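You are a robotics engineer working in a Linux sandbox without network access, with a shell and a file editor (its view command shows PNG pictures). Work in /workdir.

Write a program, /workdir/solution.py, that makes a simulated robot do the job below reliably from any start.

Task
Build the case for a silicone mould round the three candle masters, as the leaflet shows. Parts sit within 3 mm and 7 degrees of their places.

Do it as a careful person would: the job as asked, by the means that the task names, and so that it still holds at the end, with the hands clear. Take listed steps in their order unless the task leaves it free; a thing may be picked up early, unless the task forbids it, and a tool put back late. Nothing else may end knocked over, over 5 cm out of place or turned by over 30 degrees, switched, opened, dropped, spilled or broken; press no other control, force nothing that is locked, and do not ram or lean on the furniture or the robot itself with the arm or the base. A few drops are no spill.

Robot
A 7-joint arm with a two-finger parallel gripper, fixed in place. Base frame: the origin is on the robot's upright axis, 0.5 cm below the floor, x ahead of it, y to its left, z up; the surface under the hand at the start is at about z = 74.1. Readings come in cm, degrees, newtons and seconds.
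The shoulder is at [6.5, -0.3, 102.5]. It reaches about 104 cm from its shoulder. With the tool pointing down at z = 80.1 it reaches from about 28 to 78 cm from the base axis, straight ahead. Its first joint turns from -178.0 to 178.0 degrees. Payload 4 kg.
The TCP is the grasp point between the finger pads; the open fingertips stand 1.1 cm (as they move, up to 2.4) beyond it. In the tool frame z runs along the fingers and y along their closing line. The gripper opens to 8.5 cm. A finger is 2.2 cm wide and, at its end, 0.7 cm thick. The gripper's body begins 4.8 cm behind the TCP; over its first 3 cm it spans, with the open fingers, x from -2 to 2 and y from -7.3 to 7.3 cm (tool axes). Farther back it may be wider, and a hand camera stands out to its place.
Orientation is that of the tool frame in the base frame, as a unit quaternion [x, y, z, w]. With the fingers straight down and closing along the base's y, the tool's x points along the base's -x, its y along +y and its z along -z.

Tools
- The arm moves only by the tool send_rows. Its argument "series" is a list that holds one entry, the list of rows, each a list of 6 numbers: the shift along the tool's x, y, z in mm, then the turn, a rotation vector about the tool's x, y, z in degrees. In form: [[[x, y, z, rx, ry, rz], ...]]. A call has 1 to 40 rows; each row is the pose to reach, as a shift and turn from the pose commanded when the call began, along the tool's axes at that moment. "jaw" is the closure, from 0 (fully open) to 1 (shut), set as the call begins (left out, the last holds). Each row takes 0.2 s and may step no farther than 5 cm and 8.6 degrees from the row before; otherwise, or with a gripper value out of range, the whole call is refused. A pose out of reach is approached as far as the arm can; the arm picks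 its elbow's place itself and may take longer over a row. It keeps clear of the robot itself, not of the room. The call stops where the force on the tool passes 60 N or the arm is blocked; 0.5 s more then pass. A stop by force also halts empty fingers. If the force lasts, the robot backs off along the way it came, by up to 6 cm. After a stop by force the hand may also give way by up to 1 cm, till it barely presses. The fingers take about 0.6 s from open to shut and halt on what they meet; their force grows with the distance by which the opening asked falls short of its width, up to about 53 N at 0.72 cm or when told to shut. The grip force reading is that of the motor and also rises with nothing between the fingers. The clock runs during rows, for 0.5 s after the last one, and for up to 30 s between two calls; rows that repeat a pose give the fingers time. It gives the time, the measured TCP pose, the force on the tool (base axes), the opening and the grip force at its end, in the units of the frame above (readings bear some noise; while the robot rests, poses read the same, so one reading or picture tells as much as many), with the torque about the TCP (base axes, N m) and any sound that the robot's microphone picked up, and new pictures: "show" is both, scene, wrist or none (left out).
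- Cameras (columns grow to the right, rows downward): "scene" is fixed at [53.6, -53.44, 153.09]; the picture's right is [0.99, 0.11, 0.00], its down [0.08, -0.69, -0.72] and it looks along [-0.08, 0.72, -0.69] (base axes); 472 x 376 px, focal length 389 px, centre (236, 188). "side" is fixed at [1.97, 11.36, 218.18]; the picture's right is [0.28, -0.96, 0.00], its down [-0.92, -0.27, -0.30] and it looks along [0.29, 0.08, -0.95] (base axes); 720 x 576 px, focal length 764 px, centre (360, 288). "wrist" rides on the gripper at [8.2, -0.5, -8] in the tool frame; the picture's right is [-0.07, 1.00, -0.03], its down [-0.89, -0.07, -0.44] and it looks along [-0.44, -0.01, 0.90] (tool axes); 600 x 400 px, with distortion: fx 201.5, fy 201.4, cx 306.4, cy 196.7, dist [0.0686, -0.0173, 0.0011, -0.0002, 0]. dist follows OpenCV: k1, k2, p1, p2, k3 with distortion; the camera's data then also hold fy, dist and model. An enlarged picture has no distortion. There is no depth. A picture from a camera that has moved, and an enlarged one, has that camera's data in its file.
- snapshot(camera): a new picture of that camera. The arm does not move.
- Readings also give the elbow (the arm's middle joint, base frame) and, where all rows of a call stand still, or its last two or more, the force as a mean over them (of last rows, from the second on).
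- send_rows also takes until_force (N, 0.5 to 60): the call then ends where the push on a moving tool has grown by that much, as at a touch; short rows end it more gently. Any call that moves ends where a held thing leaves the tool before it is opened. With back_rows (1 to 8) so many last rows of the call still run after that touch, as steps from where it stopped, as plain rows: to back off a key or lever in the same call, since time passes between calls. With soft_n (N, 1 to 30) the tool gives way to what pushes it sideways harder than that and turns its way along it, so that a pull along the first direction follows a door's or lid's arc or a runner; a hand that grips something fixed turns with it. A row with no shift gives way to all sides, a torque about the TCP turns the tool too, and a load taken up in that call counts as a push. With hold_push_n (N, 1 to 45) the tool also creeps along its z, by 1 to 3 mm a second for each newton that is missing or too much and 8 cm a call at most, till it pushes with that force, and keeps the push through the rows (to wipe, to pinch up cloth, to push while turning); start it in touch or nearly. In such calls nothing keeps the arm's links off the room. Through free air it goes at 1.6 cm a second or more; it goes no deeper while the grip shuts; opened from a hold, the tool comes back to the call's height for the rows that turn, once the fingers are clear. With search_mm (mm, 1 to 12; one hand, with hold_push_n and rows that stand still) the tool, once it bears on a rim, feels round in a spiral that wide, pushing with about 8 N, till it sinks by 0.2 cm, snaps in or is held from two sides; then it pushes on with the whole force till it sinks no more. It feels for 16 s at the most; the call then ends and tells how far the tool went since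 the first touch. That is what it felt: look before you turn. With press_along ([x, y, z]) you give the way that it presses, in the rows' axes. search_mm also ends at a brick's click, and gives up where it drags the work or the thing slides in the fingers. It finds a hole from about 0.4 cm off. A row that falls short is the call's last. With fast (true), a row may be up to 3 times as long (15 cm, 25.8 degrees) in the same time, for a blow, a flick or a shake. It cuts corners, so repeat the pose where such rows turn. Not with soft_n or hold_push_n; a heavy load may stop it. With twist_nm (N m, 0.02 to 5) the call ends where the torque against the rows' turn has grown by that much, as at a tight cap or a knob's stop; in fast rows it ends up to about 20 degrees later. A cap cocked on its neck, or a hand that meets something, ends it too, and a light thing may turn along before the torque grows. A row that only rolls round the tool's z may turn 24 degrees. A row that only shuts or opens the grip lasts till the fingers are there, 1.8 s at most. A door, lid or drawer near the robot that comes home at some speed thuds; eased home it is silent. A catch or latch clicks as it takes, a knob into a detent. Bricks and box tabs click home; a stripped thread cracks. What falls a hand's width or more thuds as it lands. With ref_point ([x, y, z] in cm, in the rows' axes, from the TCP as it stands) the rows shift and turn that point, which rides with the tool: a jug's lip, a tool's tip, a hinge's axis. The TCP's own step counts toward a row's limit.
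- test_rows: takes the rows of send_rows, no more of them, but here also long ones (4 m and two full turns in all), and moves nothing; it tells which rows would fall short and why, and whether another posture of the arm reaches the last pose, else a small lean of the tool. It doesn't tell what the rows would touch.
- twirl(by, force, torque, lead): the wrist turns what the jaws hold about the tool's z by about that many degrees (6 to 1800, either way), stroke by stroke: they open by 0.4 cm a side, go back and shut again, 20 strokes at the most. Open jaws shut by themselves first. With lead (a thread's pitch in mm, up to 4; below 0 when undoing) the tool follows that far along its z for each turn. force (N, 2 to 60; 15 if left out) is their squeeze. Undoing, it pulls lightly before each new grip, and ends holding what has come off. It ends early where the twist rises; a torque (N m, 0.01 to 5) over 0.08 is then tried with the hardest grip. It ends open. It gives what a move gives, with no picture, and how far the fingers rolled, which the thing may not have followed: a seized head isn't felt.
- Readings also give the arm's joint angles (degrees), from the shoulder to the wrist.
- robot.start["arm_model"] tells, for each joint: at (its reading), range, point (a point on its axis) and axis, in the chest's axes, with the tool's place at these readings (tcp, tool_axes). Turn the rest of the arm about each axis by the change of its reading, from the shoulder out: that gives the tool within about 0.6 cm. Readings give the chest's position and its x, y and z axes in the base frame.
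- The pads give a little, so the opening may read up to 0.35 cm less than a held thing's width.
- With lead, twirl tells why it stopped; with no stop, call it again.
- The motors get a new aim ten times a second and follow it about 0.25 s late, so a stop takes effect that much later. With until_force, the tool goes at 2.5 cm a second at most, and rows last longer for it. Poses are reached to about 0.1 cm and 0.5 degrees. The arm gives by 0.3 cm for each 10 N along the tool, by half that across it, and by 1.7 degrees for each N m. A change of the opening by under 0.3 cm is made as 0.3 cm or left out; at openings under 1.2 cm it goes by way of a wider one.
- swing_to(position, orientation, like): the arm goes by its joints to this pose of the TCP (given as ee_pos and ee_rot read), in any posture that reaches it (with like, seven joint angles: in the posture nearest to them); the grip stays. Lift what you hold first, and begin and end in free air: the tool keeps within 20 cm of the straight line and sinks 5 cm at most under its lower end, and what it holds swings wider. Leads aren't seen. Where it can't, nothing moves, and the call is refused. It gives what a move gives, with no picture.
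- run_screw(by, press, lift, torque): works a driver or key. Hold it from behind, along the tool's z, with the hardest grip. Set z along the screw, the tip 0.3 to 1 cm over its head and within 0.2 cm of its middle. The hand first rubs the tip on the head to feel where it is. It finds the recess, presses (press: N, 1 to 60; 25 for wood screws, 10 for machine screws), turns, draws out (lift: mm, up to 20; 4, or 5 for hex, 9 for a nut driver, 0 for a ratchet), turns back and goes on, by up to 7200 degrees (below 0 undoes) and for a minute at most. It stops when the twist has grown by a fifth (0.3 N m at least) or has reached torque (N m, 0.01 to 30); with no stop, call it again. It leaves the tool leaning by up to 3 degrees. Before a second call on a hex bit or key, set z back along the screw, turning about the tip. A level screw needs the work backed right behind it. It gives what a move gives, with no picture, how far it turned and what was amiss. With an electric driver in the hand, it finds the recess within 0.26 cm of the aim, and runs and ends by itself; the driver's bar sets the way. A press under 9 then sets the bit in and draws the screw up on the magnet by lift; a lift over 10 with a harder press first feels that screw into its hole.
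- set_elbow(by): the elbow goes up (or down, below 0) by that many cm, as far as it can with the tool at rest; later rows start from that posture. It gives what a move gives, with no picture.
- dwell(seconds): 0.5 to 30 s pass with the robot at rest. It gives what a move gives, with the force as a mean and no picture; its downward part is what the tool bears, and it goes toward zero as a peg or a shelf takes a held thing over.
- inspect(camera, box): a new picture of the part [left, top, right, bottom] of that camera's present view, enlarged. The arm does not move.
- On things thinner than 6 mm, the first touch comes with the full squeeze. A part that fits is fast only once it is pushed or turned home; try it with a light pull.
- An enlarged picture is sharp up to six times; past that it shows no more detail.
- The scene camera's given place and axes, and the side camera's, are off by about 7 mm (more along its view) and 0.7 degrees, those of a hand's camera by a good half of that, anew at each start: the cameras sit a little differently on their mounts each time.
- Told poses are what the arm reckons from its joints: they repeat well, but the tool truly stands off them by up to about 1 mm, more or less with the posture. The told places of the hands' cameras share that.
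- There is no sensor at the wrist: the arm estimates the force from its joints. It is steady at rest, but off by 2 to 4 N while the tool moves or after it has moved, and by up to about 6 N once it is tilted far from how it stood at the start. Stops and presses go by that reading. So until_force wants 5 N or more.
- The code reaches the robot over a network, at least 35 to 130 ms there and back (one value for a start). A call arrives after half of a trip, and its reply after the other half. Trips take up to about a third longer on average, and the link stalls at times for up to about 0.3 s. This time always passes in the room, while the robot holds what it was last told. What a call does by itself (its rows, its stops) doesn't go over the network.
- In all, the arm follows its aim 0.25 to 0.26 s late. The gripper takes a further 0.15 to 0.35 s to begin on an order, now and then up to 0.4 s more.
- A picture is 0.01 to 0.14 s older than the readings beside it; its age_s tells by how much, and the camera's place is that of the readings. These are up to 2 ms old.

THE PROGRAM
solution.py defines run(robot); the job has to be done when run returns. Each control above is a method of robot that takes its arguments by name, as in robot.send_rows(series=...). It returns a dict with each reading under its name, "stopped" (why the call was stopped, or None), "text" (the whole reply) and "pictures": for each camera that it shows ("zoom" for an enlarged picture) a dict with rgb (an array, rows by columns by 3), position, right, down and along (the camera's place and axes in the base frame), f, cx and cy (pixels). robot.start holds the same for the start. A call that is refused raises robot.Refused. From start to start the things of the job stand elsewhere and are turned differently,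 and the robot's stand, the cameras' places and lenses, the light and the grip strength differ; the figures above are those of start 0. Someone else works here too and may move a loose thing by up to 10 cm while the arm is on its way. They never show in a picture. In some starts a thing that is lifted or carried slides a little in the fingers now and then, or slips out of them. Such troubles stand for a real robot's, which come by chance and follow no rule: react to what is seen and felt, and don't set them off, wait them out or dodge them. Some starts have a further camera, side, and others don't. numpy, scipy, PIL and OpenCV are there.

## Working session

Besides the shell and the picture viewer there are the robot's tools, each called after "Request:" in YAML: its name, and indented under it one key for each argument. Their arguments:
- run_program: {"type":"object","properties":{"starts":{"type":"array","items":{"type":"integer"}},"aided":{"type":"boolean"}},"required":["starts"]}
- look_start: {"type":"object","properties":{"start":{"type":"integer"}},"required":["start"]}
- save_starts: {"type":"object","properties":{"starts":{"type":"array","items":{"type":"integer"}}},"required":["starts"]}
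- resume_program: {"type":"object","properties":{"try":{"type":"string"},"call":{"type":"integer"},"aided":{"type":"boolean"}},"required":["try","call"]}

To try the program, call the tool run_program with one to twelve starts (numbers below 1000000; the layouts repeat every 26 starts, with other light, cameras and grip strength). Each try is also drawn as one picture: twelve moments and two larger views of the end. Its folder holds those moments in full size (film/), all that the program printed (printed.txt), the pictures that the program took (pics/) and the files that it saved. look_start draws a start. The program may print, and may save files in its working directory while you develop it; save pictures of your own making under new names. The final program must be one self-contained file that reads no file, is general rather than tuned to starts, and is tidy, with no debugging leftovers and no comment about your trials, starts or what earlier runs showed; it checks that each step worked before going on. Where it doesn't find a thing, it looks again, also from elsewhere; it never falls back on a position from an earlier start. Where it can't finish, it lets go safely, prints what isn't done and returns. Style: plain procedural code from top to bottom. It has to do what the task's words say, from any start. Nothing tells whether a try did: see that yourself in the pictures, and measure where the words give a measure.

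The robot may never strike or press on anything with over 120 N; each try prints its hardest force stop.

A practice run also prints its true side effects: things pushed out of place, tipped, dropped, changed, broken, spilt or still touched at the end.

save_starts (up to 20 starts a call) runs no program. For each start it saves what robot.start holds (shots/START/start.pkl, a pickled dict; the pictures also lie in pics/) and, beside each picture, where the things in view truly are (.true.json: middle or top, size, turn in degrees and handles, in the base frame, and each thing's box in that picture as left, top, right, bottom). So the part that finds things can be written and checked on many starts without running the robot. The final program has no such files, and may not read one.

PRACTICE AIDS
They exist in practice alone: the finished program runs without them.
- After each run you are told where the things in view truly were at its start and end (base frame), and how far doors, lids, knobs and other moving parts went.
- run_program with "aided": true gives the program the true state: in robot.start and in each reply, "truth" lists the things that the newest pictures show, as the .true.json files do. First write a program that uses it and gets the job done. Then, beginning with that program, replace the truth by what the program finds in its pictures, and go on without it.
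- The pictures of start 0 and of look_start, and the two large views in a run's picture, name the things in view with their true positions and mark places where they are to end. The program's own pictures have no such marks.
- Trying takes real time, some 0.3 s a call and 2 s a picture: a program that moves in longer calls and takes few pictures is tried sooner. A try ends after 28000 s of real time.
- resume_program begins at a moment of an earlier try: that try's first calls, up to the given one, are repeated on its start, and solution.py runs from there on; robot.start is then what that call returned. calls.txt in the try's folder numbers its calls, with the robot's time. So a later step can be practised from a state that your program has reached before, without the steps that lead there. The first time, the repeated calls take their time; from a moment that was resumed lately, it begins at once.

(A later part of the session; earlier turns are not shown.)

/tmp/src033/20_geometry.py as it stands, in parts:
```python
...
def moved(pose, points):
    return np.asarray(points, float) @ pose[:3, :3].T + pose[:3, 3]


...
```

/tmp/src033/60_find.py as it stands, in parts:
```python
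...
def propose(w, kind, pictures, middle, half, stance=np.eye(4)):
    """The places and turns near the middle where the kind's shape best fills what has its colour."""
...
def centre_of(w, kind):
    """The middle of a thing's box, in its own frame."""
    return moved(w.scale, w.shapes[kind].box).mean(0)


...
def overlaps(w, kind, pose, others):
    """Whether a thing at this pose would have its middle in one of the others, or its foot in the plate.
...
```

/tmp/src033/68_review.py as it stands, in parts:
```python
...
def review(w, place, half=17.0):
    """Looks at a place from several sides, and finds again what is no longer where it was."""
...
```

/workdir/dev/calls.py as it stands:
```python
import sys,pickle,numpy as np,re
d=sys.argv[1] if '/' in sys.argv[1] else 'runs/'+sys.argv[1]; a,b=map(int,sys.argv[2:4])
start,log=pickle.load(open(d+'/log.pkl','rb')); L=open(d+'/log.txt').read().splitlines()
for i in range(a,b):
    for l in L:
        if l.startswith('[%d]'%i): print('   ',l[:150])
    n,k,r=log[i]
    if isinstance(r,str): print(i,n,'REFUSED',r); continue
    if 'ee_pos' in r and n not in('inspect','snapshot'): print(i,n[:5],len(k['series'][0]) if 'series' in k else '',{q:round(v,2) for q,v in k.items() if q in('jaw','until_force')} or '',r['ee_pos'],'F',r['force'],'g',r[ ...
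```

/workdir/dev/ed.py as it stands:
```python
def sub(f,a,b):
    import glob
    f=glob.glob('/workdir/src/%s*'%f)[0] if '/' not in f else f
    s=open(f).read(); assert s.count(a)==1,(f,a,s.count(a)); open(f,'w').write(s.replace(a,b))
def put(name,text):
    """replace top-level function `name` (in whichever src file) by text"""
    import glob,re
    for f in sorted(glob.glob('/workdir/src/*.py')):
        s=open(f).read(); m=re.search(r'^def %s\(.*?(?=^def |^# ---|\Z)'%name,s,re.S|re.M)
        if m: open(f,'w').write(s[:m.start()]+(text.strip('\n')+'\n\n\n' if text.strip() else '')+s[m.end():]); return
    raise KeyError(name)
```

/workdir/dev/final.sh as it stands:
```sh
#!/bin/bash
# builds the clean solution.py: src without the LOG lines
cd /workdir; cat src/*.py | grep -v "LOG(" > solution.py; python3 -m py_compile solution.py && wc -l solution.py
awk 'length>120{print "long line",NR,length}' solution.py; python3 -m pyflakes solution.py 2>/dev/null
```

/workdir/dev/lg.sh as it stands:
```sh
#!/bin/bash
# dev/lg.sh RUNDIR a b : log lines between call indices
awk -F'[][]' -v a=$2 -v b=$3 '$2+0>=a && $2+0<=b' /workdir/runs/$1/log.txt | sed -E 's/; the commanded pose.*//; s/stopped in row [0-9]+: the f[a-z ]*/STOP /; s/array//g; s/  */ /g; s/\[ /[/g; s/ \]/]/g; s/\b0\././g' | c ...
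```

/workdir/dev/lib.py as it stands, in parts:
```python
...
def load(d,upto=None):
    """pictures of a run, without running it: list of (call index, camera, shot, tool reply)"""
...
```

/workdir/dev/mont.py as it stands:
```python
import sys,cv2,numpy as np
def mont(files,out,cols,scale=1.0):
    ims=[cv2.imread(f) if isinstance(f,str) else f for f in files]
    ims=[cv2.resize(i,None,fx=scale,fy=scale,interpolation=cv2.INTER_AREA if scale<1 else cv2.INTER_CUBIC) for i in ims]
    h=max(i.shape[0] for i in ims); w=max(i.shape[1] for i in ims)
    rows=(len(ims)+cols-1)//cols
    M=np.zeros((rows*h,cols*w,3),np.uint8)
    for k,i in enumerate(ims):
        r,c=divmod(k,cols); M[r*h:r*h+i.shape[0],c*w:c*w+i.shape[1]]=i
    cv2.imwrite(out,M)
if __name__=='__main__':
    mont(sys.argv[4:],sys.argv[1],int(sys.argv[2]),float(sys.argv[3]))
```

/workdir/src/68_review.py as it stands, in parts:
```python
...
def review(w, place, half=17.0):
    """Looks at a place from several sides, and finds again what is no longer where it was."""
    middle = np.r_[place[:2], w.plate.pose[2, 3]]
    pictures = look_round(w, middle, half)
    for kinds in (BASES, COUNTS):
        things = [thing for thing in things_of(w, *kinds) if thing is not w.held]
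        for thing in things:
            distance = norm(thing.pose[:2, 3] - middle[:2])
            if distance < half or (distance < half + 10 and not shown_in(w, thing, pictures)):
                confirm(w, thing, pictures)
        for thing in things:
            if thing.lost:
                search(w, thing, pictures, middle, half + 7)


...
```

```bash
cd /workdir && cat src/60_find.py src/65_survey.py
```

```text
# ---------------------------------------------------------------- finding the parts

def occupancy(w, kind, pictures, points, unseen=0.0):
    """How well the pictures agree that these points have the colour of this kind of thing."""
    total = count = 0.0
    for picture in pictures:
        spots = pixels(picture, moved(inv(eye(w, picture)), points))
        free = sample(picture.free, spots)
        total, count = total + free * sample(likeness(w, picture, kind), spots), count + free
    lacking = np.maximum(min(2, len(pictures)) - count, 0)
    return ((total + lacking * np.sqrt(unseen)) / (count + lacking)) ** 2


def propose(w, kind, pictures, middle, half, stance=np.eye(4)):
    """The places and turns near the middle where the kind's shape best fills what has its colour."""
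    shape, cell = w.shapes[kind], 0.4
    solid = stance @ w.scale
    box = moved(solid, shape.box)
    levels = box[:, 2].max() * np.array([0.45, 0.7, 0.9] if kind in PANELS else [0.1, 0.45, 0.8])
    grid = table_grid(middle, 0, w.plate.pose[2, 3], half, cell)
    layers = [occupancy(w, kind, pictures, grid + (0, 0, z)) for z in levels]
    yaws = np.arange(0, 180, 4 if np.ptp(box, axis=0)[:2].max() > 7 else 10)
    radius = cell * np.ceil((norm(box[:, :2], axis=1).max() + 2) / cell)
    merits = np.zeros((len(yaws),) + grid.shape[:2], np.float32)
    for (k, yaw), (z, layer) in product(enumerate(yaws), zip(levels, layers)):
        points = moved(inv(solid), table_grid((0, 0), -yaw, z, radius, cell))
        distance = np.maximum(shape.low - points, points - shape.high).max(2)
        inside, ring = ramp(distance, cell / 2, -cell / 2), ramp(np.abs(distance - 1.2), 0.8, 0.6)
        merits[k] += cv2.filter2D(layer, -1, inside / inside.sum() - ring / ring.sum()) / len(levels)
    best = merits.max(0)
    peaks = np.argwhere((best == ndimage.maximum_filter(best, 9)) & (best > 0.2))
    peaks = sorted(map(tuple, peaks), key=lambda peak: -best[peak])[:25]
    return [upright(grid[peak], yaws[merits[(..., *peak)].argmax()]) @ stance for peak in peaks]


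def add_thing(w, kind, pose, lost=False):
    w.things.append(SimpleNamespace(kind=kind, pose=pose, seat=None, lost=lost, begun=False))
    return w.things[-1]


def group_of(w, kind):
    """The things that stand together with this one, itself first, and their poses from its place on the table."""
    rack = {"long": (0, -SLOT_Y, SLOT_FLOOR), "short": (0, SLOT_Y, SLOT_FLOOR), "block": (0, 0, 0)}
    if kind not in rack:
        return [(kind, np.eye(4))]
    return [(member, frame(moved(w.scale, np.subtract(rack[member], (0, rack[kind][1], 0)))))
            for member in sorted(rack, key=lambda member: member != kind)]


def fit_on_table(w, group, pose, pictures, others, reaches=(6, 4, 3)):
    """Refines the place and the turn of a group of things that rests on the table."""
    members = [SimpleNamespace(kind=kind, pose=pose @ offset) for kind, offset in group]
    views = [(picture, inv(eye(w, picture))) for picture in pictures]

    def unpack(v):
        return upright(pose[:3, 3] + v[:3], v[3]) @ frame(-pose[:3, 3]) @ pose

    sights = [(m.kind, picture, others + [n for n in members if n is not m]) for m in members for picture, _ in views]
    result = fit(w, sights, lambda v: [view @ unpack(v) @ offset @ w.scale for _, offset in group for _, view in views],
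                 (1, 1, 0.08, 15), reaches)
    result.pose = unpack(result.values)
    return result


def recognise(w, group, pose, pictures, others):
    """The best fit of the group near a proposed pose, over the turns that its colour leaves open."""
    kind = group[0][0]
    middle = moved(pose @ w.scale, w.shapes[kind].box).mean(0)
    showing = [p for p in pictures if sample(p.free, pixels(p, moved(inv(eye(w, p)), [middle])))[0] > 0.5]
    showing = sorted(showing, key=lambda p: norm(eye(w, p)[:3, 3] - middle) / p.f)[:4] or pictures[:1]
    turns = (0, 180) if len(group) > 1 else (0,) if kind in PANELS + ("tie",) or pose[2, 2] < 0.9 else (0, 30, -30)
    shifts = (0, -2, 2) if len(group) > 1 else (0,)
    results = [fit_on_table(w, group, pose @ upright((shift, 0, 0), turn), showing, others)
               for shift, turn in product(shifts, turns)]
    return max(results, key=lambda result: result.share)


def centre_of(w, kind):
    """The middle of a thing's box, in its own frame."""
    return moved(w.scale, w.shapes[kind].box).mean(0)


def distance_to(w, thing, points, growth=0.0):
    """How far points lie outside a thing's box, grown by so much; below zero inside it."""
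    shape, points = w.shapes[thing.kind], moved(inv(solid_pose(w, thing)), points)
    return (np.maximum(shape.low - points, points - shape.high) - growth).max(-1)


def within(w, thing, points, growth):
    return distance_to(w, thing, points, growth) < 0


def overlaps(w, kind, pose, others):
    """Whether a thing at this pose would have its middle in one of the others, or its foot in the plate.

    All that lies behind the leaflet counts as a part of it.
    """
    middle = moved(pose, centre_of(w, kind))
    foot = np.r_[middle[:2], moved(pose @ w.scale, w.shapes[kind].skin)[:, 2].min() + 1.3]
    for leaflet in things_of(w, "leaflet"):
        across, behind, _ = moved(inv(leaflet.pose), middle)
        if abs(across) < 20 and behind > -1:
            return True
    return any(within(w, thing, foot if thing.kind == "plate" else middle, 0.0 if thing.kind in BASES else 0.5)
               for thing in others)


# ---------------------------------------------------------------- the survey of the table

def things_of(w, *kinds):
    return [thing for thing in w.things if thing.kind in kinds]


def all_but(w, *things):
    return [other for other in w.things if not any(other is thing for thing in things)]


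def stands_free(w, kind, pose):
    """Whether a thing at this pose would cut into none of the known things."""
    surface = moved(pose @ w.scale, w.shapes[kind].skin)
    return not any(within(w, thing, surface, -0.3).sum() > 2 for thing in w.things)


def find_kind(w, kind, pictures, least_share):
    """Adds the things of this kind that the pictures show, till all of them are known."""
    group, count = group_of(w, kind), COUNTS.get(kind, 2)
    least_share += 0.09 * (len(group) > 1)
    proposals = propose(w, kind, pictures, w.plate.pose[:3, 3], 76) if len(things_of(w, kind)) < count else []
    for pose in proposals:
        if len(things_of(w, kind)) < count and not overlaps(w, kind, pose, w.things):
            result = recognise(w, group, pose, pictures, w.things)
            on_edge, in_view = [tally.reshape(len(group), -1).sum(1) for tally in (result.on_edge, result.in_view)]
            if (result.share > least_share and (on_edge > 0.45 * np.maximum(in_view, 80)).all()
                    and all(stands_free(w, member, result.pose @ offset) for member, offset in group)):
                for member, offset in group:
                    add_thing(w, member, result.pose @ offset)


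def stretched(w, by):
    """The kit's scale with this change upright, about the level of the plate's top."""
    return frame((0, 0, -PLATE_TOP * by)) @ (w.scale + np.diag([0, 0, by, 0]))


def stretch_kit(w, by):
    for thing in w.things:
        thing.pose = raised(thing.pose, -PLATE_TOP * by)
    w.scale[2, 2] += by


def measure_heights(w, pictures):
    """Fits the kit's upright scale to the posts and masters."""
    things = things_of(w, "post", *MASTERS)
    pairs = list(product(range(len(things)), pictures))

    def place(v):
        poses = [thing.pose @ upright((x, y, 0), yaw) @ stretched(w, v[-1])
                 for thing, (x, y, yaw) in zip(things, v[:-1].reshape(-1, 3))]
        return [inv(eye(w, picture)) @ poses[k] for k, picture in pairs]

    values = fit(w, [(things[k].kind, picture, all_but(w, things[k])) for k, picture in pairs], place,
                 (0.3, 0.3, 5) * len(things) + (0.15,), (10, 7, 5, 3, 3)).values
    for thing, (x, y, yaw) in zip(things, values[:-1].reshape(-1, 3)):
        thing.pose = thing.pose @ upright((x, y, 0), yaw)
    stretch_kit(w, values[-1])


def unknown_parts(w):
    """The kinds of the parts that have not been seen yet, once for each part."""
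    return [kind for kind, count in COUNTS.items() for _ in range(count - len(things_of(w, kind)))]


def survey(w):
    """Looks over the table for its edges, the leaflet and the parts, from further sides while something is missing."""
    pictures = []
    for yaw, sides, height, least_share in ((-90, range(-62, 44, 15), 31, 0.66), (90, range(-40, 51, 15), 33, 0.64),
                                            (-120, range(-60, 49, 12), 29, 0.6)):
        latest = [take_picture(w) for side in sides if travel(w, overlook(w, side, w.plate.pose[2, 3] + height, yaw))]
        pictures += latest
        batches = [pictures] + [latest] * (0 < len(latest) < len(pictures))
        find_wall(w, pictures)
        if not things_of(w, "leaflet"):
            find_leaflet(w, pictures)
        for batch, kind in product(batches, MASTERS + ("post",)):
            find_kind(w, kind, batch, least_share)
        if things_of(w, "post"):
            measure_heights(w, pictures)
        for batch, kind in product(batches, ("long", "block", "short", "tie")):
            find_kind(w, kind, batch, least_share)
        if w.brink is not None and things_of(w, "leaflet") and not unknown_parts(w):
            return


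def find_wall(w, pictures):
    """Finds the table's near edge, and its left edge along the wall, if the pictures show them."""
    ahead = upright(w.plate.pose[:3, 3], bearing(w, w.plate.pose[:3, 3]))
    share, inset = np.array(list(product(np.linspace(0.1, 1, 14), (-4, -1.5, -0.5, -0.2, 0.2, 0.5, 1.5, 4)))).T
    typical = np.array([0, 55, 25])

    def contrasts(trials):
        yaw, left, front = (trials + typical).T[..., None]
        edges = np.array([45 * share - 1j * inset, inset - 60j * share])[:, None]
        flat = np.exp(1j * np.radians(yaw)) * (1j * left - front + edges)
        points = moved(ahead, np.stack([flat.real, flat.imag, 0 * flat.real], -1))
        return occupancy(w, "table", pictures, points, 0.5) @ np.sign(inset) / (inset > 0).sum()

    best = hunt(lambda trials: contrasts(trials).sum(0), (40, 40, 25), (1.0, 1.0, 1.5), 10000)
    yaw, left, front = best + typical
    LOG('wall', best + typical, contrasts(best[None]).ravel())
    if contrasts(best[None]).min() > 0.3:
        w.wall = np.r_[direction(yaw - 90), left] @ inv(ahead)
        w.brink = np.r_[direction(yaw), front] @ inv(ahead)


def calibrate_scene_camera(w):
    """Measures the error of the fixed camera's mount, and the kit's upright scale again, from plate and parts."""
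    things = [w.plate] + things_of(w, "post", "tie", *MASTERS)
    close = take_picture(w, corners_of(w, w.plate), 5.0, "scene")
    pictures = [close] + [take_picture(w, corners_of(w, thing), 4.0, "scene") for thing in things[1:]]
    _, spots, normals = outline(w.shapes["plate"], close, inv(close.told) @ solid_pose(w, w.plate))
    grey = likeness(w, close, "plate")

    def merit(shifts):
        return sum(np.sign(-k) * sample(grey, spots + k * normals + shifts[:, None]).mean(1) for k in (-8, -3, 3, 8))

    right, down = np.degrees(hunt(merit, (0.06 * close.f,) * 2, (2, 2), 2000) / close.f)
    error = frame(turn=(down, -right, 0))
    for count, reaches in ((1, (12, 8, 5)), (len(things), (20, 14, 10, 6, 4, 3))):
        pairs = list(zip(things, pictures))[:count]
        result = fit(w, [(thing.kind, picture, all_but(w, thing)) for thing, picture in pairs],
                     lambda v: [inv(picture.told @ error @ frame(v[:3], v[3:6])) @ thing.pose @ stretched(w, v[6])
                                for thing, picture in pairs], (0.7, 0.7, 1.2, 0.7, 0.7, 0.7, 0.02), reaches)
        error = error @ frame(result.values[:3], result.values[3:6])
    if result.share > 0.6:
        stretch_kit(w, result.values[6])
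        w.mount_error["scene"] = error
        w.calibrated.append("scene")
```

```bash
cd /workdir && cat > dev/t39.py <<'E'
from lib import *
out=[]
for f in sorted(glob.glob('runs/0[23]*_start*/w0.pkl')):
    w=SimpleNamespace(**pickle.load(open(f,'rb')))
    if getattr(w,'brink',None) is None: continue
    P=np.array([t.pose[:,3] for t in w.things if t.kind!='leaflet'])
    out.append((f[5:18],(P@w.brink).min(),(P@w.wall).min(),sum(t.lost for t in w.things)))
print(len(out)); 
for k in (1,2): print([(o[0],round(float(o[k]),1)) for o in sorted(out,key=lambda o:o[k])[:8]])
E
python3 dev/t39.py; cat dev/t20.py
```

```text
99
[('035_start280/', -41.2), ('032_start274/', 2.9), ('027_start222/', 2.9), ('028_start222/', 3.0), ('029_start248/', 3.0), ('032_start278/', 3.1), ('027_start226/', 3.1), ('029_start252/', 3.2)]
[('027_start227/', 5.0), ('025_start211/', 5.0), ('029_start253/', 5.1), ('034_start279/', 5.1), ('035_start237/', 5.1), ('028_start237/', 5.2), ('034_start289/', 5.2), ('035_start263/', 5.2)]
# offline survey on logged runs, against the true places of the layout
from lib import *
import lib,re,json
lib.LOG=lambda *a:0
for d in sorted(sum([glob.glob('runs/%s*'%r) for r in sys.argv[1:]],[])):
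    try: W0=pickle.load(open(d+'/w0.pkl','rb'))
    except Exception: continue
    w,pic,out,log=load(d); vars(w).update(W0); w.held=None; L=open(d+'/log.txt').read()
    a=int(re.findall(r'\[(\d+)\] touch',L)[-1]); b=int(re.findall(r'\[(\d+)\] wall',L)[0])
    P=[pic(j) for j in range(len(out)) if a<out[j][0]<b]
    T=[t for i in range(a,b) if not isinstance(log[i][2],str) for t in log[i][2].get('truth') or []]
    old=w.things; w.things=[w.plate,w.leaflet]; t0=time.time(); R={}; rec=recognise
    def spy(w,group,*a):
        r=rec(w,group,*a); R.setdefault(group[0][0],[]).append(r); return r
    lib.recognise=spy
    [find_kind(w,k,COUNTS.get(k,2),P) for k in MASTERS+('post','long','block','short','tie')]; ok=[len(things_of(w,k))==c for k,c in COUNTS.items()]; lib.recognise=rec
    def err(k,pose): return min([norm(moved(pose,centre_of(w,k))[:2]-t['centre'][:2]) for t in T if kind_of(t)==k]+[99])
    s=''
    for k,rs in R.items():
        good=[(round(r.share,2),i) for i,r in enumerate(rs) if any(t.kind==k and norm((t.pose-r.pose)[:2,3])<1e-6 for t in w.things)]
        s+=' %s %.2f@%d/%.2f'%(k[:2],min([g[0] for g in good]+[9]),max([g[1] for g in good]+[-1]),max([r.share for r in rs if err(k,r.pose)>1]+[0]))
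    print(d[-3:],'' if all(ok) else ok,'maxerr %.2f'%max(err(t.kind,t.pose) for t in w.things[2:]),s,'%.0fs'%(time.time()-t0),flush=True)
```

```bash
cd /workdir && python3 - <<'E'
import sys; sys.path.insert(0,'dev')
from ed import *
sub('60','''def overlaps(w, kind, pose, others):
    """Whether a thing at this pose would have its middle in one of the others, or its foot in the plate.

    All that lies behind the leaflet counts as a part of it.
    """
    middle = moved(pose, centre_of(w, kind))
''','''def off_table(w, point, margin):
    """Whether a point lies beyond the table's near edge, or beyond the wall, by more than the margin."""
    return w.brink is not None and ([w.brink, w.wall] @ np.r_[point, 1]).min() < -margin


def ruled_out(w, kind, pose, others):
    """Whether a thing at this pose would be off the table, behind the leaflet, in another thing or in the plate."""
    middle = moved(pose, centre_of(w, kind))
    if off_table(w, middle, 3):
        return True
''')
sub('68','''        if thing.lost:
            review(w, place, 24.0)''','''        if thing.lost and not off_table(w, place, 20):
            review(w, place, 24.0)''')
E
sed -i 's/\boverlaps(/ruled_out(/g' src/*.py dev/t*.py; dev/final.sh; sed -n 1,200p src/55_plate.py; cat src/62_leaflet.py
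```

```text
1966 solution.py
long line 1193 121
# ---------------------------------------------------------------- the plate and the cameras

def table_grid(middle, yaw, z, half=60.0, cell=0.5):
    ticks = np.arange(-half, half + cell / 2, cell)
    x, y = np.meshgrid(ticks, ticks)
    return moved(upright((middle[0], middle[1], z), yaw), np.dstack([x, y, 0 * x]))


def spot_plate(w, picture, middle, half):
    """The grey rectangle of the plate's shape near the middle, at its height: merit, place, yaw and scale."""
    grey, table = [likeness(w, picture, kind) for kind in ("plate", "table")]
    maps = np.dstack([2 * grey - 1, 0.5 + 0.5 * table - 1.5 * grey]) * picture.free[..., None]
    best = (-1.0, None, None, None)
    for yaw in range(0, 180, 3):
        grid = table_grid(middle, yaw, middle[2], half + 22)
        flat = sample(maps, pixels(picture, moved(inv(eye(w, picture)), grid)))
        near = norm(grid - middle, axis=2) < half
        for size in np.geomspace(0.68, 1.45, 20):
            inner = 2 * np.round(np.array([25, 13.5]) * size - 0.5).astype(int) + 1
            outer = inner + 6
            inside, total = [cv2.boxFilter(flat, -1, tuple(k.tolist()), normalize=False) for k in (inner, outer)]
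            border = (total - inside)[..., 1] / (outer.prod() - inner.prod())
            merit = near * (inside[..., 0] / inner.prod() + border) / 2
            if merit.max() > best[0]:
                best = (merit.max(), grid.reshape(-1, 3)[merit.argmax()], yaw, size)
    return best


def overlook(w, side, z, yaw=-90):
    """A tool pose for a wide view of the table, so many degrees aside of its middle."""
    place = (w.shoulder + 54 * direction(w.ahead + side)) * (1, 1, 0) + (0, 0, z)
    return within_reach(w, hand_pose(place, w.ahead + side + yaw, lean=-yaw / 8))


def find_plate(w):
    """Finds the plate in two views, which give its height and scale. False if it is not seen."""
    scene = w.robot.start["pictures"]["scene"]
    level = w.home[2, 3] - 28
    w.ahead = bearing(w, scene["position"] + scene["along"] * (level - scene["position"][2]) / scene["along"][2])
    for side in (-14, -6, 2, -28, 16, -42, 30):
        if not travel(w, overlook(w, side, level + 34)):
            continue
        picture = take_picture(w)
        guess_colours(w, picture)
        merit, middle, _, _ = spot_plate(w, picture, np.r_[w.tool[:2, 3], level], 35)
        rays = []
        for _ in range(2):
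            view = drawn_in(w, w.aim, 14) if rays else view_pose(w, middle, bearing(w, middle) - 90, 42, 0, 6, 6)
            if merit > 0.5 and travel(w, view):
                picture = take_picture(w)
                merit, middle, yaw, size = spot_plate(w, picture, middle, 8)
                rays.append((eye(w, picture)[:3, 3], middle))
        if len(rays) < 2 or merit < 0.6:
            continue
        (eye_a, middle_a), (eye_b, middle_b) = rays
        depth = np.linalg.lstsq(np.c_[middle_a - eye_a, eye_b - middle_b], eye_b - eye_a, rcond=None)[0][1]
        if 0.7 < size * depth < 1.4:
            w.scale = np.diag([size * depth, size * depth, 1.0, 1.0])
            w.things.clear()
            w.plate = add_thing(w, "plate", upright(eye_b + depth * (middle_b - eye_b) - (0, 0, PLATE_TOP), yaw))
            if calibrate_hand_camera(w):
                return True
    return False


def corners_of(w, thing):
    return moved(solid_pose(w, thing), w.shapes[thing.kind].box)


def fit_plate_and_mount(w, pictures, height_spread, reaches):
    """Refines the plate's pose and scale together with the error of the hand camera's mount."""
    def unpack(v):
        return (w.plate.pose @ upright(v[:3], v[3]), w.scale + np.diag([v[4], v[4], 0, 0]),
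                w.mount_error["wrist"] @ frame(v[5:8], v[8:]))

    def place(v):
        pose, scale, error = unpack(v)
        return [inv(picture.told @ error) @ pose @ scale for picture in pictures]

    result = fit(w, [("plate", picture, []) for picture in pictures], place,
                 (2, 2, height_spread, 5, 0.1, 0.5, 0.5, 0.7, 0.5, 0.5, 0.5), reaches)
    if result.share > 0.55:
        w.plate.pose, w.scale, w.mount_error["wrist"] = unpack(result.values)
    return result.share > 0.55


def touch_plate(w):
    """Takes the plate's height from a light touch between its pegs. False if it is not seen and felt there."""
    spot = min(moved(solid_pose(w, w.plate), cuboid((-3, 3), [0], [PLATE_TOP])), key=lambda p: norm(p - w.shoulder))
    contact = hand_pose(spot + (0, 0, fingertip(0)), bearing(w, spot) + 90)
    if not travel(w, within_reach(w, raised(contact, 12))):
        return False
    glide(w, [raised(contact, 1.6)], jaw=1.0, rest=2, until_force=12)
    felt = still_there(w, w.plate) and not glide(w, [raised(contact, -0.9)], speed=0.6, until_force=6)
    error = w.tool[2, 3] - contact[2, 3]
    LOG('touch', felt, error)
    glide(w, [within_reach(w, raised(contact, 14))])
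    set_gap(w, FULL_GAP)
    w.plate.pose = raised(w.plate.pose, error)
    return felt and abs(error) < 0.6


def calibrate_hand_camera(w):
    """Measures the plate and the error of the hand camera's mount, from views all round and a touch."""
    middle = moved(w.plate.pose, (0, 0, PLATE_TOP))
    pictures = []
    for yaw, tilt, lean, aside, height in ((-145, -8, 0, 0, 30), (-90, 0, 22, 0, 30), (-80, 0, 0, -13, 34),
                                           (0, 18, 0, 0, 30), (80, 0, 0, 13, 34), (90, 0, -22, 0, 30),
                                           (145, -8, 0, 0, 30)):
        if travel(w, view_pose(w, middle, bearing(w, middle) + yaw, height, tilt, lean, aside)):
            pictures.append(take_picture(w, corners_of(w, w.plate), 3.0))
    if len(pictures) < 4 or not fit_plate_and_mount(w, pictures, 3.0, (40, 30, 20, 12, 8, 5, 3)):
        return False
    measure_colours(w, pictures)
    w.calibrated = ["wrist"]
    return touch_plate(w) and fit_plate_and_mount(w, pictures, 0.002, (12, 8, 5, 3, 3))


def hunt(merit, span, step, count):
    """The parameters, within the span of zero, that have most merit: a random search that narrows."""
    dice = np.random.default_rng(0)
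    trials = dice.uniform(-1, 1, (count, len(span))) * span
    for width in np.geomspace(2, 0.3, 8):
        best = trials[np.argsort(-merit(trials))[:30]]
        trials = np.repeat(best, 30, 0) + dice.normal(size=(900, len(span))) * step * width
        trials = np.vstack([best, trials.clip(np.negative(span), span)])
    return best[0]


def find_leaflet(w, pictures):
    """Finds the white sheet that leans behind the plate, if the pictures show it."""
    marks = [(x, 0.03 * sign, sign) for x, sign in product(np.linspace(-0.45, 0.45, 7), (-1, 1))]
    marks += [(side * (0.5 - 0.03 * sign), up, sign)
              for side, up, sign in product((-1, 1), (0.04, 0.12, 0.2, 0.3), (-1, 1))]
    across, up, signs = np.array(marks).T
    behind = upright(w.plate.pose[:3, 3], bearing(w, w.plate.pose[:3, 3]) - 90) @ frame((0, 20, 0))

    def merit(trials):
        x, y, yaw, width, lean = trials.T[..., None] + np.reshape((0, 0, 0, 40, 30), (5, 1, 1))
        flat = x + 1j * y + width * (across + 1j * up * np.sin(np.radians(lean))) * np.exp(1j * np.radians(yaw))
        points = np.dstack([flat.real, flat.imag, width * up * np.cos(np.radians(lean))])
        return occupancy(w, "leaflet", pictures, moved(behind, points), 0.5) @ signs / (signs > 0).sum()

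    x, y, yaw, width, lean = hunt(merit, (30, 25, 50, 9, 6), (1, 1, 2, 1.5, 2), 60000)
    pose = behind @ upright((x, y, 0), yaw) @ frame(turn=(-30 - lean, 0, 0))

    def unpack(v):
        return pose @ frame(v[:3], v[3:6]) @ np.diag([1 + width / 40 + v[6]] * 3 + [1])

    result = fit(w, [("leaflet", picture, w.things) for picture in pictures],
                 lambda v: [inv(eye(w, picture)) @ unpack(v) for picture in pictures],
                 (1, 1, 1, 3, 2, 2, 0.05), (14, 10, 6, 4))
    if result.share > 0.6:
        w.leaflet = add_thing(w, "leaflet", unpack(result.values))


def read_leaflet(w):
    """The masters from left to right in the leaflet's view from above, or None. Turns the plate's axes to match."""
    if w.plate.pose[:3, 0] @ w.leaflet.pose[:3, 0] < 0:
        w.plate.pose = w.plate.pose @ upright((0, 0, 0), 180)
    points = moved(w.leaflet.pose, cuboid(np.arange(10.5, 18.5, 0.1), [0], np.arange(4, 9.5, 0.1)))
    middle = points.mean(0)
    for yaw, tilt, lean in ((0, 50, 0), (-90, 0, -20), (90, 0, 20)):
        if travel(w, view_pose(w, middle, bearing(w, middle) + yaw, 30, tilt, lean, lean)):
            pictures = [take_picture(w, points)]
            inks = {kind: ndimage.uniform_filter(occupancy(w, kind, pictures, points).reshape(80, -1), 11)
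                    for kind in MASTERS}
            LOG('ink', [(round(float(i.max()), 2), int(i.max(1).argmax())) for i in inks.values()])
            if all(ink.max() > 0.2 for ink in inks.values()):
                return sorted(MASTERS, key=lambda kind: inks[kind].max(1).argmax())
    return None
```

```bash
cd /workdir && dev/lg.sh 035_start291 92 160;  python3 dev/calls.py runs/035_start291 102 124 | cut -c1-150; dev/lg.sh 035_start237 395 432
```

```text
[92] confirm bubble [.01 -.03 .02 -.05 .08 -.42] [136 125] [136 128]
[92] == fluted 158.1 cost 7 pick [40. .] put [40. .] x-.8 w4.2 r71 -> seat
[95] confirm fluted [-.04 .03 .02 -.16 -.12 -.32] [110 138] [115 143]
[98] still fluted [.01 -.01 .04 -.09 -.24 .] [70] [102]
[102] hold [.02 .02 .02] [-.17 .04 .06] [57 8] [81 8] 
[106] base [-.06 -.02 .02 .02] [156] [156]
[109] hold [. .01 .] [-.04 -.03 .05] [58 0] [83 48] rolled
[111] == fluted 192.8 cost 6 pick held put [40. -.] x-.8 w4.2 r63 -> seat
[114] base [-.03 .01 .02 .02] [156] [156]
[117] hold [. .01 .] [-.01 -.02 .01] [58 0] [82 54] rolled
[119] == fluted 204.1 cost 16 pick held put [40. -.] x-.8 w4.2 r63 -> TABLE[. . 1.]
[123] hold [-. .01 .] [-.05 .03 .05] [56 0] [82 0] 
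[125] down STOP [-.02 -.04 .1] [-1.6, -.3, .7] 4.16
[127] still fluted [-.03 -.02 .07 .51 .04 .01] [54 0] [83 0]
[132] confirm fluted [-.05 -.07 -.01 .01 -. -.25] [85 43] [88 43]
[132] == fluted 228.2 cost 3 pick [. -.] put [. .] x0.0 w4.2 r45 -> seat
[135] confirm fluted [-.11 .01 .02 .03 .05 -.05] [115 152] [133 153]
[138] still fluted [.08 .02 .15 .38 -.69 -.04] [113] [146]
[142] hold [.03 .04 .08] [-.15 -1.01 .25] [85 33] [125 33] 
[145] base [-.07 .05 .03 -.] [174] [174]
[147] hold SLID [.05 .01 -.41] [.31 .37 -.12] [96 24] [123 24] 
[149] base [-.06 .02 . .] [178] [178]
[151] hold [-. . -.01] [.04 .01 -.08] [91 24] [123 24] 
[153] down STOP [.03 .05 .18] [1.1, .3, .2] 4.16
[155] still fluted [.03 .01 .03 .23 .01 -.37] [96 24] [123 24]
[160] confirm fluted [-.08 .02 . -. -.08 -.25] [117 156] [137 159]
[160] == stepped 271.0 cost 3 pick [. .] put [. .] x0.0 w4.2 r46 -> seat
    [102] hold  [0.02 0.02 0.02] [-0.17  0.04  0.06] [57  8] [81  8] 
102 send_ 2  [26.57, 65.01, 78.19] F [-1.5, -0.6, -2.3] g 4.16 82.0  
103 swing   [63.92, 26.36, 78.15] F [-0.8, -2.2, -1.4] g 4.16 82.6  
104 send_ 4 {'until_force': 10} [63.91, 26.42, 70.41] F [-0.5, -0.6, -1.9] g 4.16 82.3  
    [106] base [-0.06 -0.02  0.02  0.02] [156] [156]
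106 send_ 4 {'until_force': 10} [61.52, 26.05, 73.94] F [-0.5, -2.1, -2.6] g 4.16 83.0  
    [109] hold  [0.   0.01 0.  ] [-0.04 -0.03  0.05] [58  0] [83 48] rolled
109 send_ 2 {'until_force': 10} [63.92, 26.41, 73.98] F [-1.9, -0.2, -1.6] g 4.16 82.7  
110 send_ 4  [63.93, 26.42, 78.16] F [-0.1, -0.4, -3.1] g 4.16 82.5  
    [111] == fluted 192.8 cost 6 pick held put [40. -0.] x-0.8 w4.2 r63 -> seat
111 swing   [63.9, 26.38, 78.1] F [-0.1, -0.8, -2.2] g 4.16 82.5  
112 send_ 4 {'until_force': 10} [63.83, 26.37, 70.44] F [-1.2, -1.0, -1.3] g 4.16 81.9  
    [114] base [-0.03  0.01  0.02  0.02] [156] [156]
114 send_ 4 {'until_force': 10} [61.56, 26.01, 73.9] F [-0.6, -1.5, -1.7] g 4.16 82.4  
    [117] hold  [0.   0.01 0.  ] [-0.01 -0.02  0.01] [58  0] [82 54] rolled
117 send_ 2 {'until_force': 10} [63.88, 26.42, 73.97] F [0.0, -2.4, -1.2] g 4.16 82.0  
118 send_ 4  [63.92, 26.39, 78.12] F [-0.6, -0.7, -1.9] g 4.16 82.1  
    [119] == fluted 204.1 cost 16 pick held put [40. -0.] x-0.8 w4.2 r63 -> TABLE[0. 0. 1.]
119 swing   [41.32, 26.17, 78.13] F [-1.6, -0.6, -0.8] g 4.16 82.5  
120 send_ 5 {'until_force': 10} [41.34, 26.24, 68.37] F [-3.8, 0.0, -1.4] g 4.16 82.5  
    [123] hold  [-0.    0.01  0.  ] [-0.05  0.03  0.05] [56  0] [82  0] 
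123 send_ 1 {'until_force': 7} [41.34, 26.25, 67.99] F [-2.6, 0.3, -3.1] g 4.16 82.6  
[398] hold [.05 -.13 -.1] [-7.85 -1.28 -.32] [92 77] [112 85] 
[402] base [-.06 .04 . -.08] [154] [158]
[405] hold [.03 -.04 -.08] [-3.66 -.4 -.18] [97 37] [107 37] rolled
[408] base [-.08 .05 . -.08] [154] [157]
[411] hold [-.01 -. .01] [-.04 . .03] [97 36] [107 36] rolled
[414] down STOP [.13 .05 .48] [1.9, -.3, -.1] 2.05
[415] PUSH [.06 .05 .39]
[417] base [-.05 .06 . -.08] [155] [159]
[420] hold [-.01 -. -.] [-.02 -.07 .09] [93 36] [106 36] rolled
[423] down STOP [.07 .1 .48] [.5, -1.9, 2.4] 2.05
[424] PUSH [. .13 .38]
[426] still tie [-.01 .02 -.05 .08 -.6 -.16] [77 0] [90 0]
[431] confirm tie [-.06 .06 .03 -.13 .26 .24] [122 0] [131 0]
[431] REVIEW [59.18 23.9 72.24]
```

```bash
cd /workdir && python3 dev/t14.py 035_start291 109 117 102 147; sed -n 1193p solution.py; python3 dev/t14.py 035_start291 109 117 102 147
```

```text
        poses = [pose for pose in propose(w, kind, pictures, middle, half, flat) if not ruled_out(w, kind, pose, others)]Traceback (most recent call last):
  File "/workdir/dev/t14.py", line 12, in <module>
    w,P,err=state(sys.argv[1],n); P[1].told=err@P[1].told; w.held.pose=w.tool@w.grip.pose
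            ~~~~~^^^^^^^^^^^^^^^
  File "/workdir/dev/t14.py", line 6, in state
    i,st,err=copy.deepcopy([h for h in H if h[0]+2==n][0]); w.things,w.held,w.grip=st; w.plate=things_of(w,'plate')[0]
                           ~~~~~~~~~~~~~~~~~~~~~~~~~~~^^^
IndexError: list index out of range
Traceback (most recent call last):
  File "/workdir/dev/t14.py", line 12, in <module>
    w,P,err=state(sys.argv[1],n); P[1].told=err@P[1].told; w.held.pose=w.tool@w.grip.pose
            ~~~~~^^^^^^^^^^^^^^^
  File "/workdir/dev/t14.py", line 6, in state
    i,st,err=copy.deepcopy([h for h in H if h[0]+2==n][0]); w.things,w.held,w.grip=st; w.plate=things_of(w,'plate')[0]
                           ~~~~~~~~~~~~~~~~~~~~~~~~~~~^^^
IndexError: list index out of range
```

View /workdir/pics/m1.png

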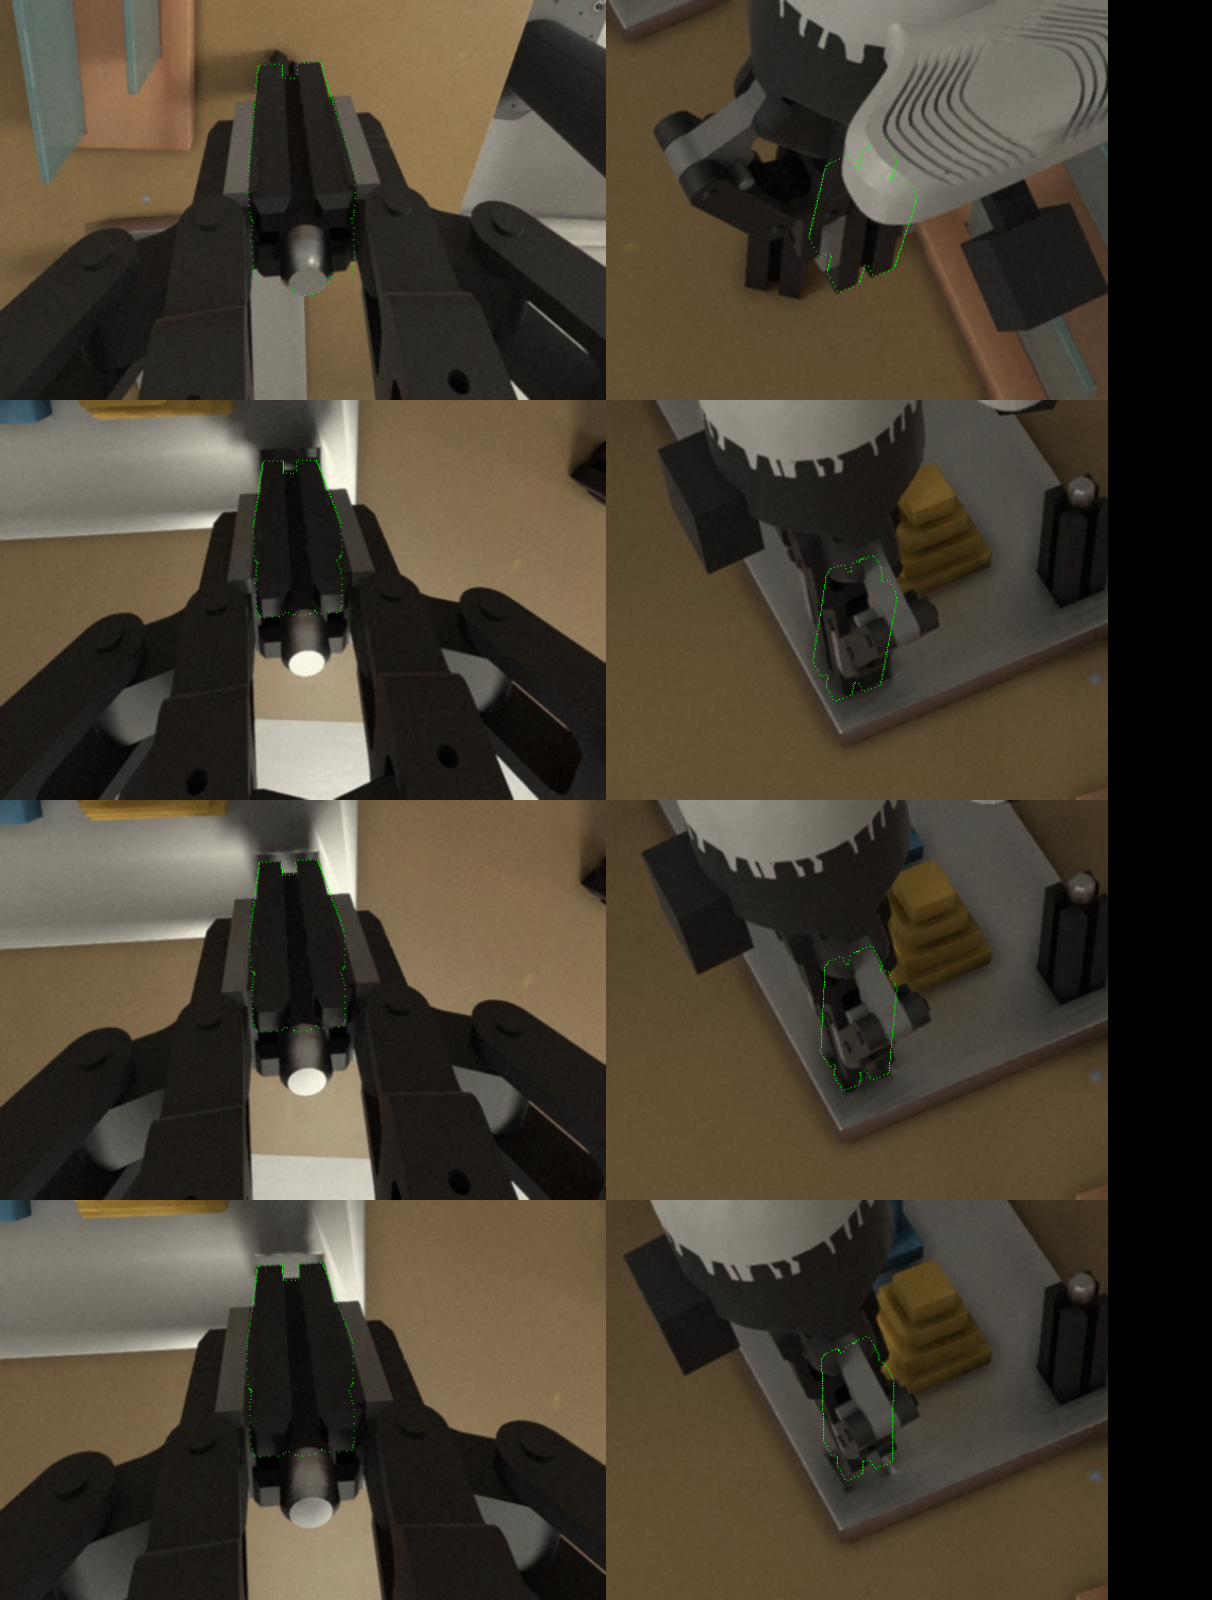

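```bash
cd /workdir && python3 - <<'E'
import sys; sys.path.insert(0,'dev')
from ed import *
sub('/workdir/dev/t14.py',"[h for h in H if h[0]+2==n][0]); w.things","[h for h in H if h[0]+2 in(n,n-1)][0]); i=n-2; w.things")
sub('68','''        poses = [pose for pose in propose(w, kind, pictures, middle, half, flat) if not ruled_out(w, kind, pose, others)]
''','''        poses = propose(w, kind, pictures, middle, half, flat)
        poses = [pose for pose in poses if not ruled_out(w, kind, pose, others)]
''')
E
dev/final.sh; python3 dev/t14.py 035_start291 109 117 102 147 && echo drawn
```

```text
1967 solution.py
drawn
```

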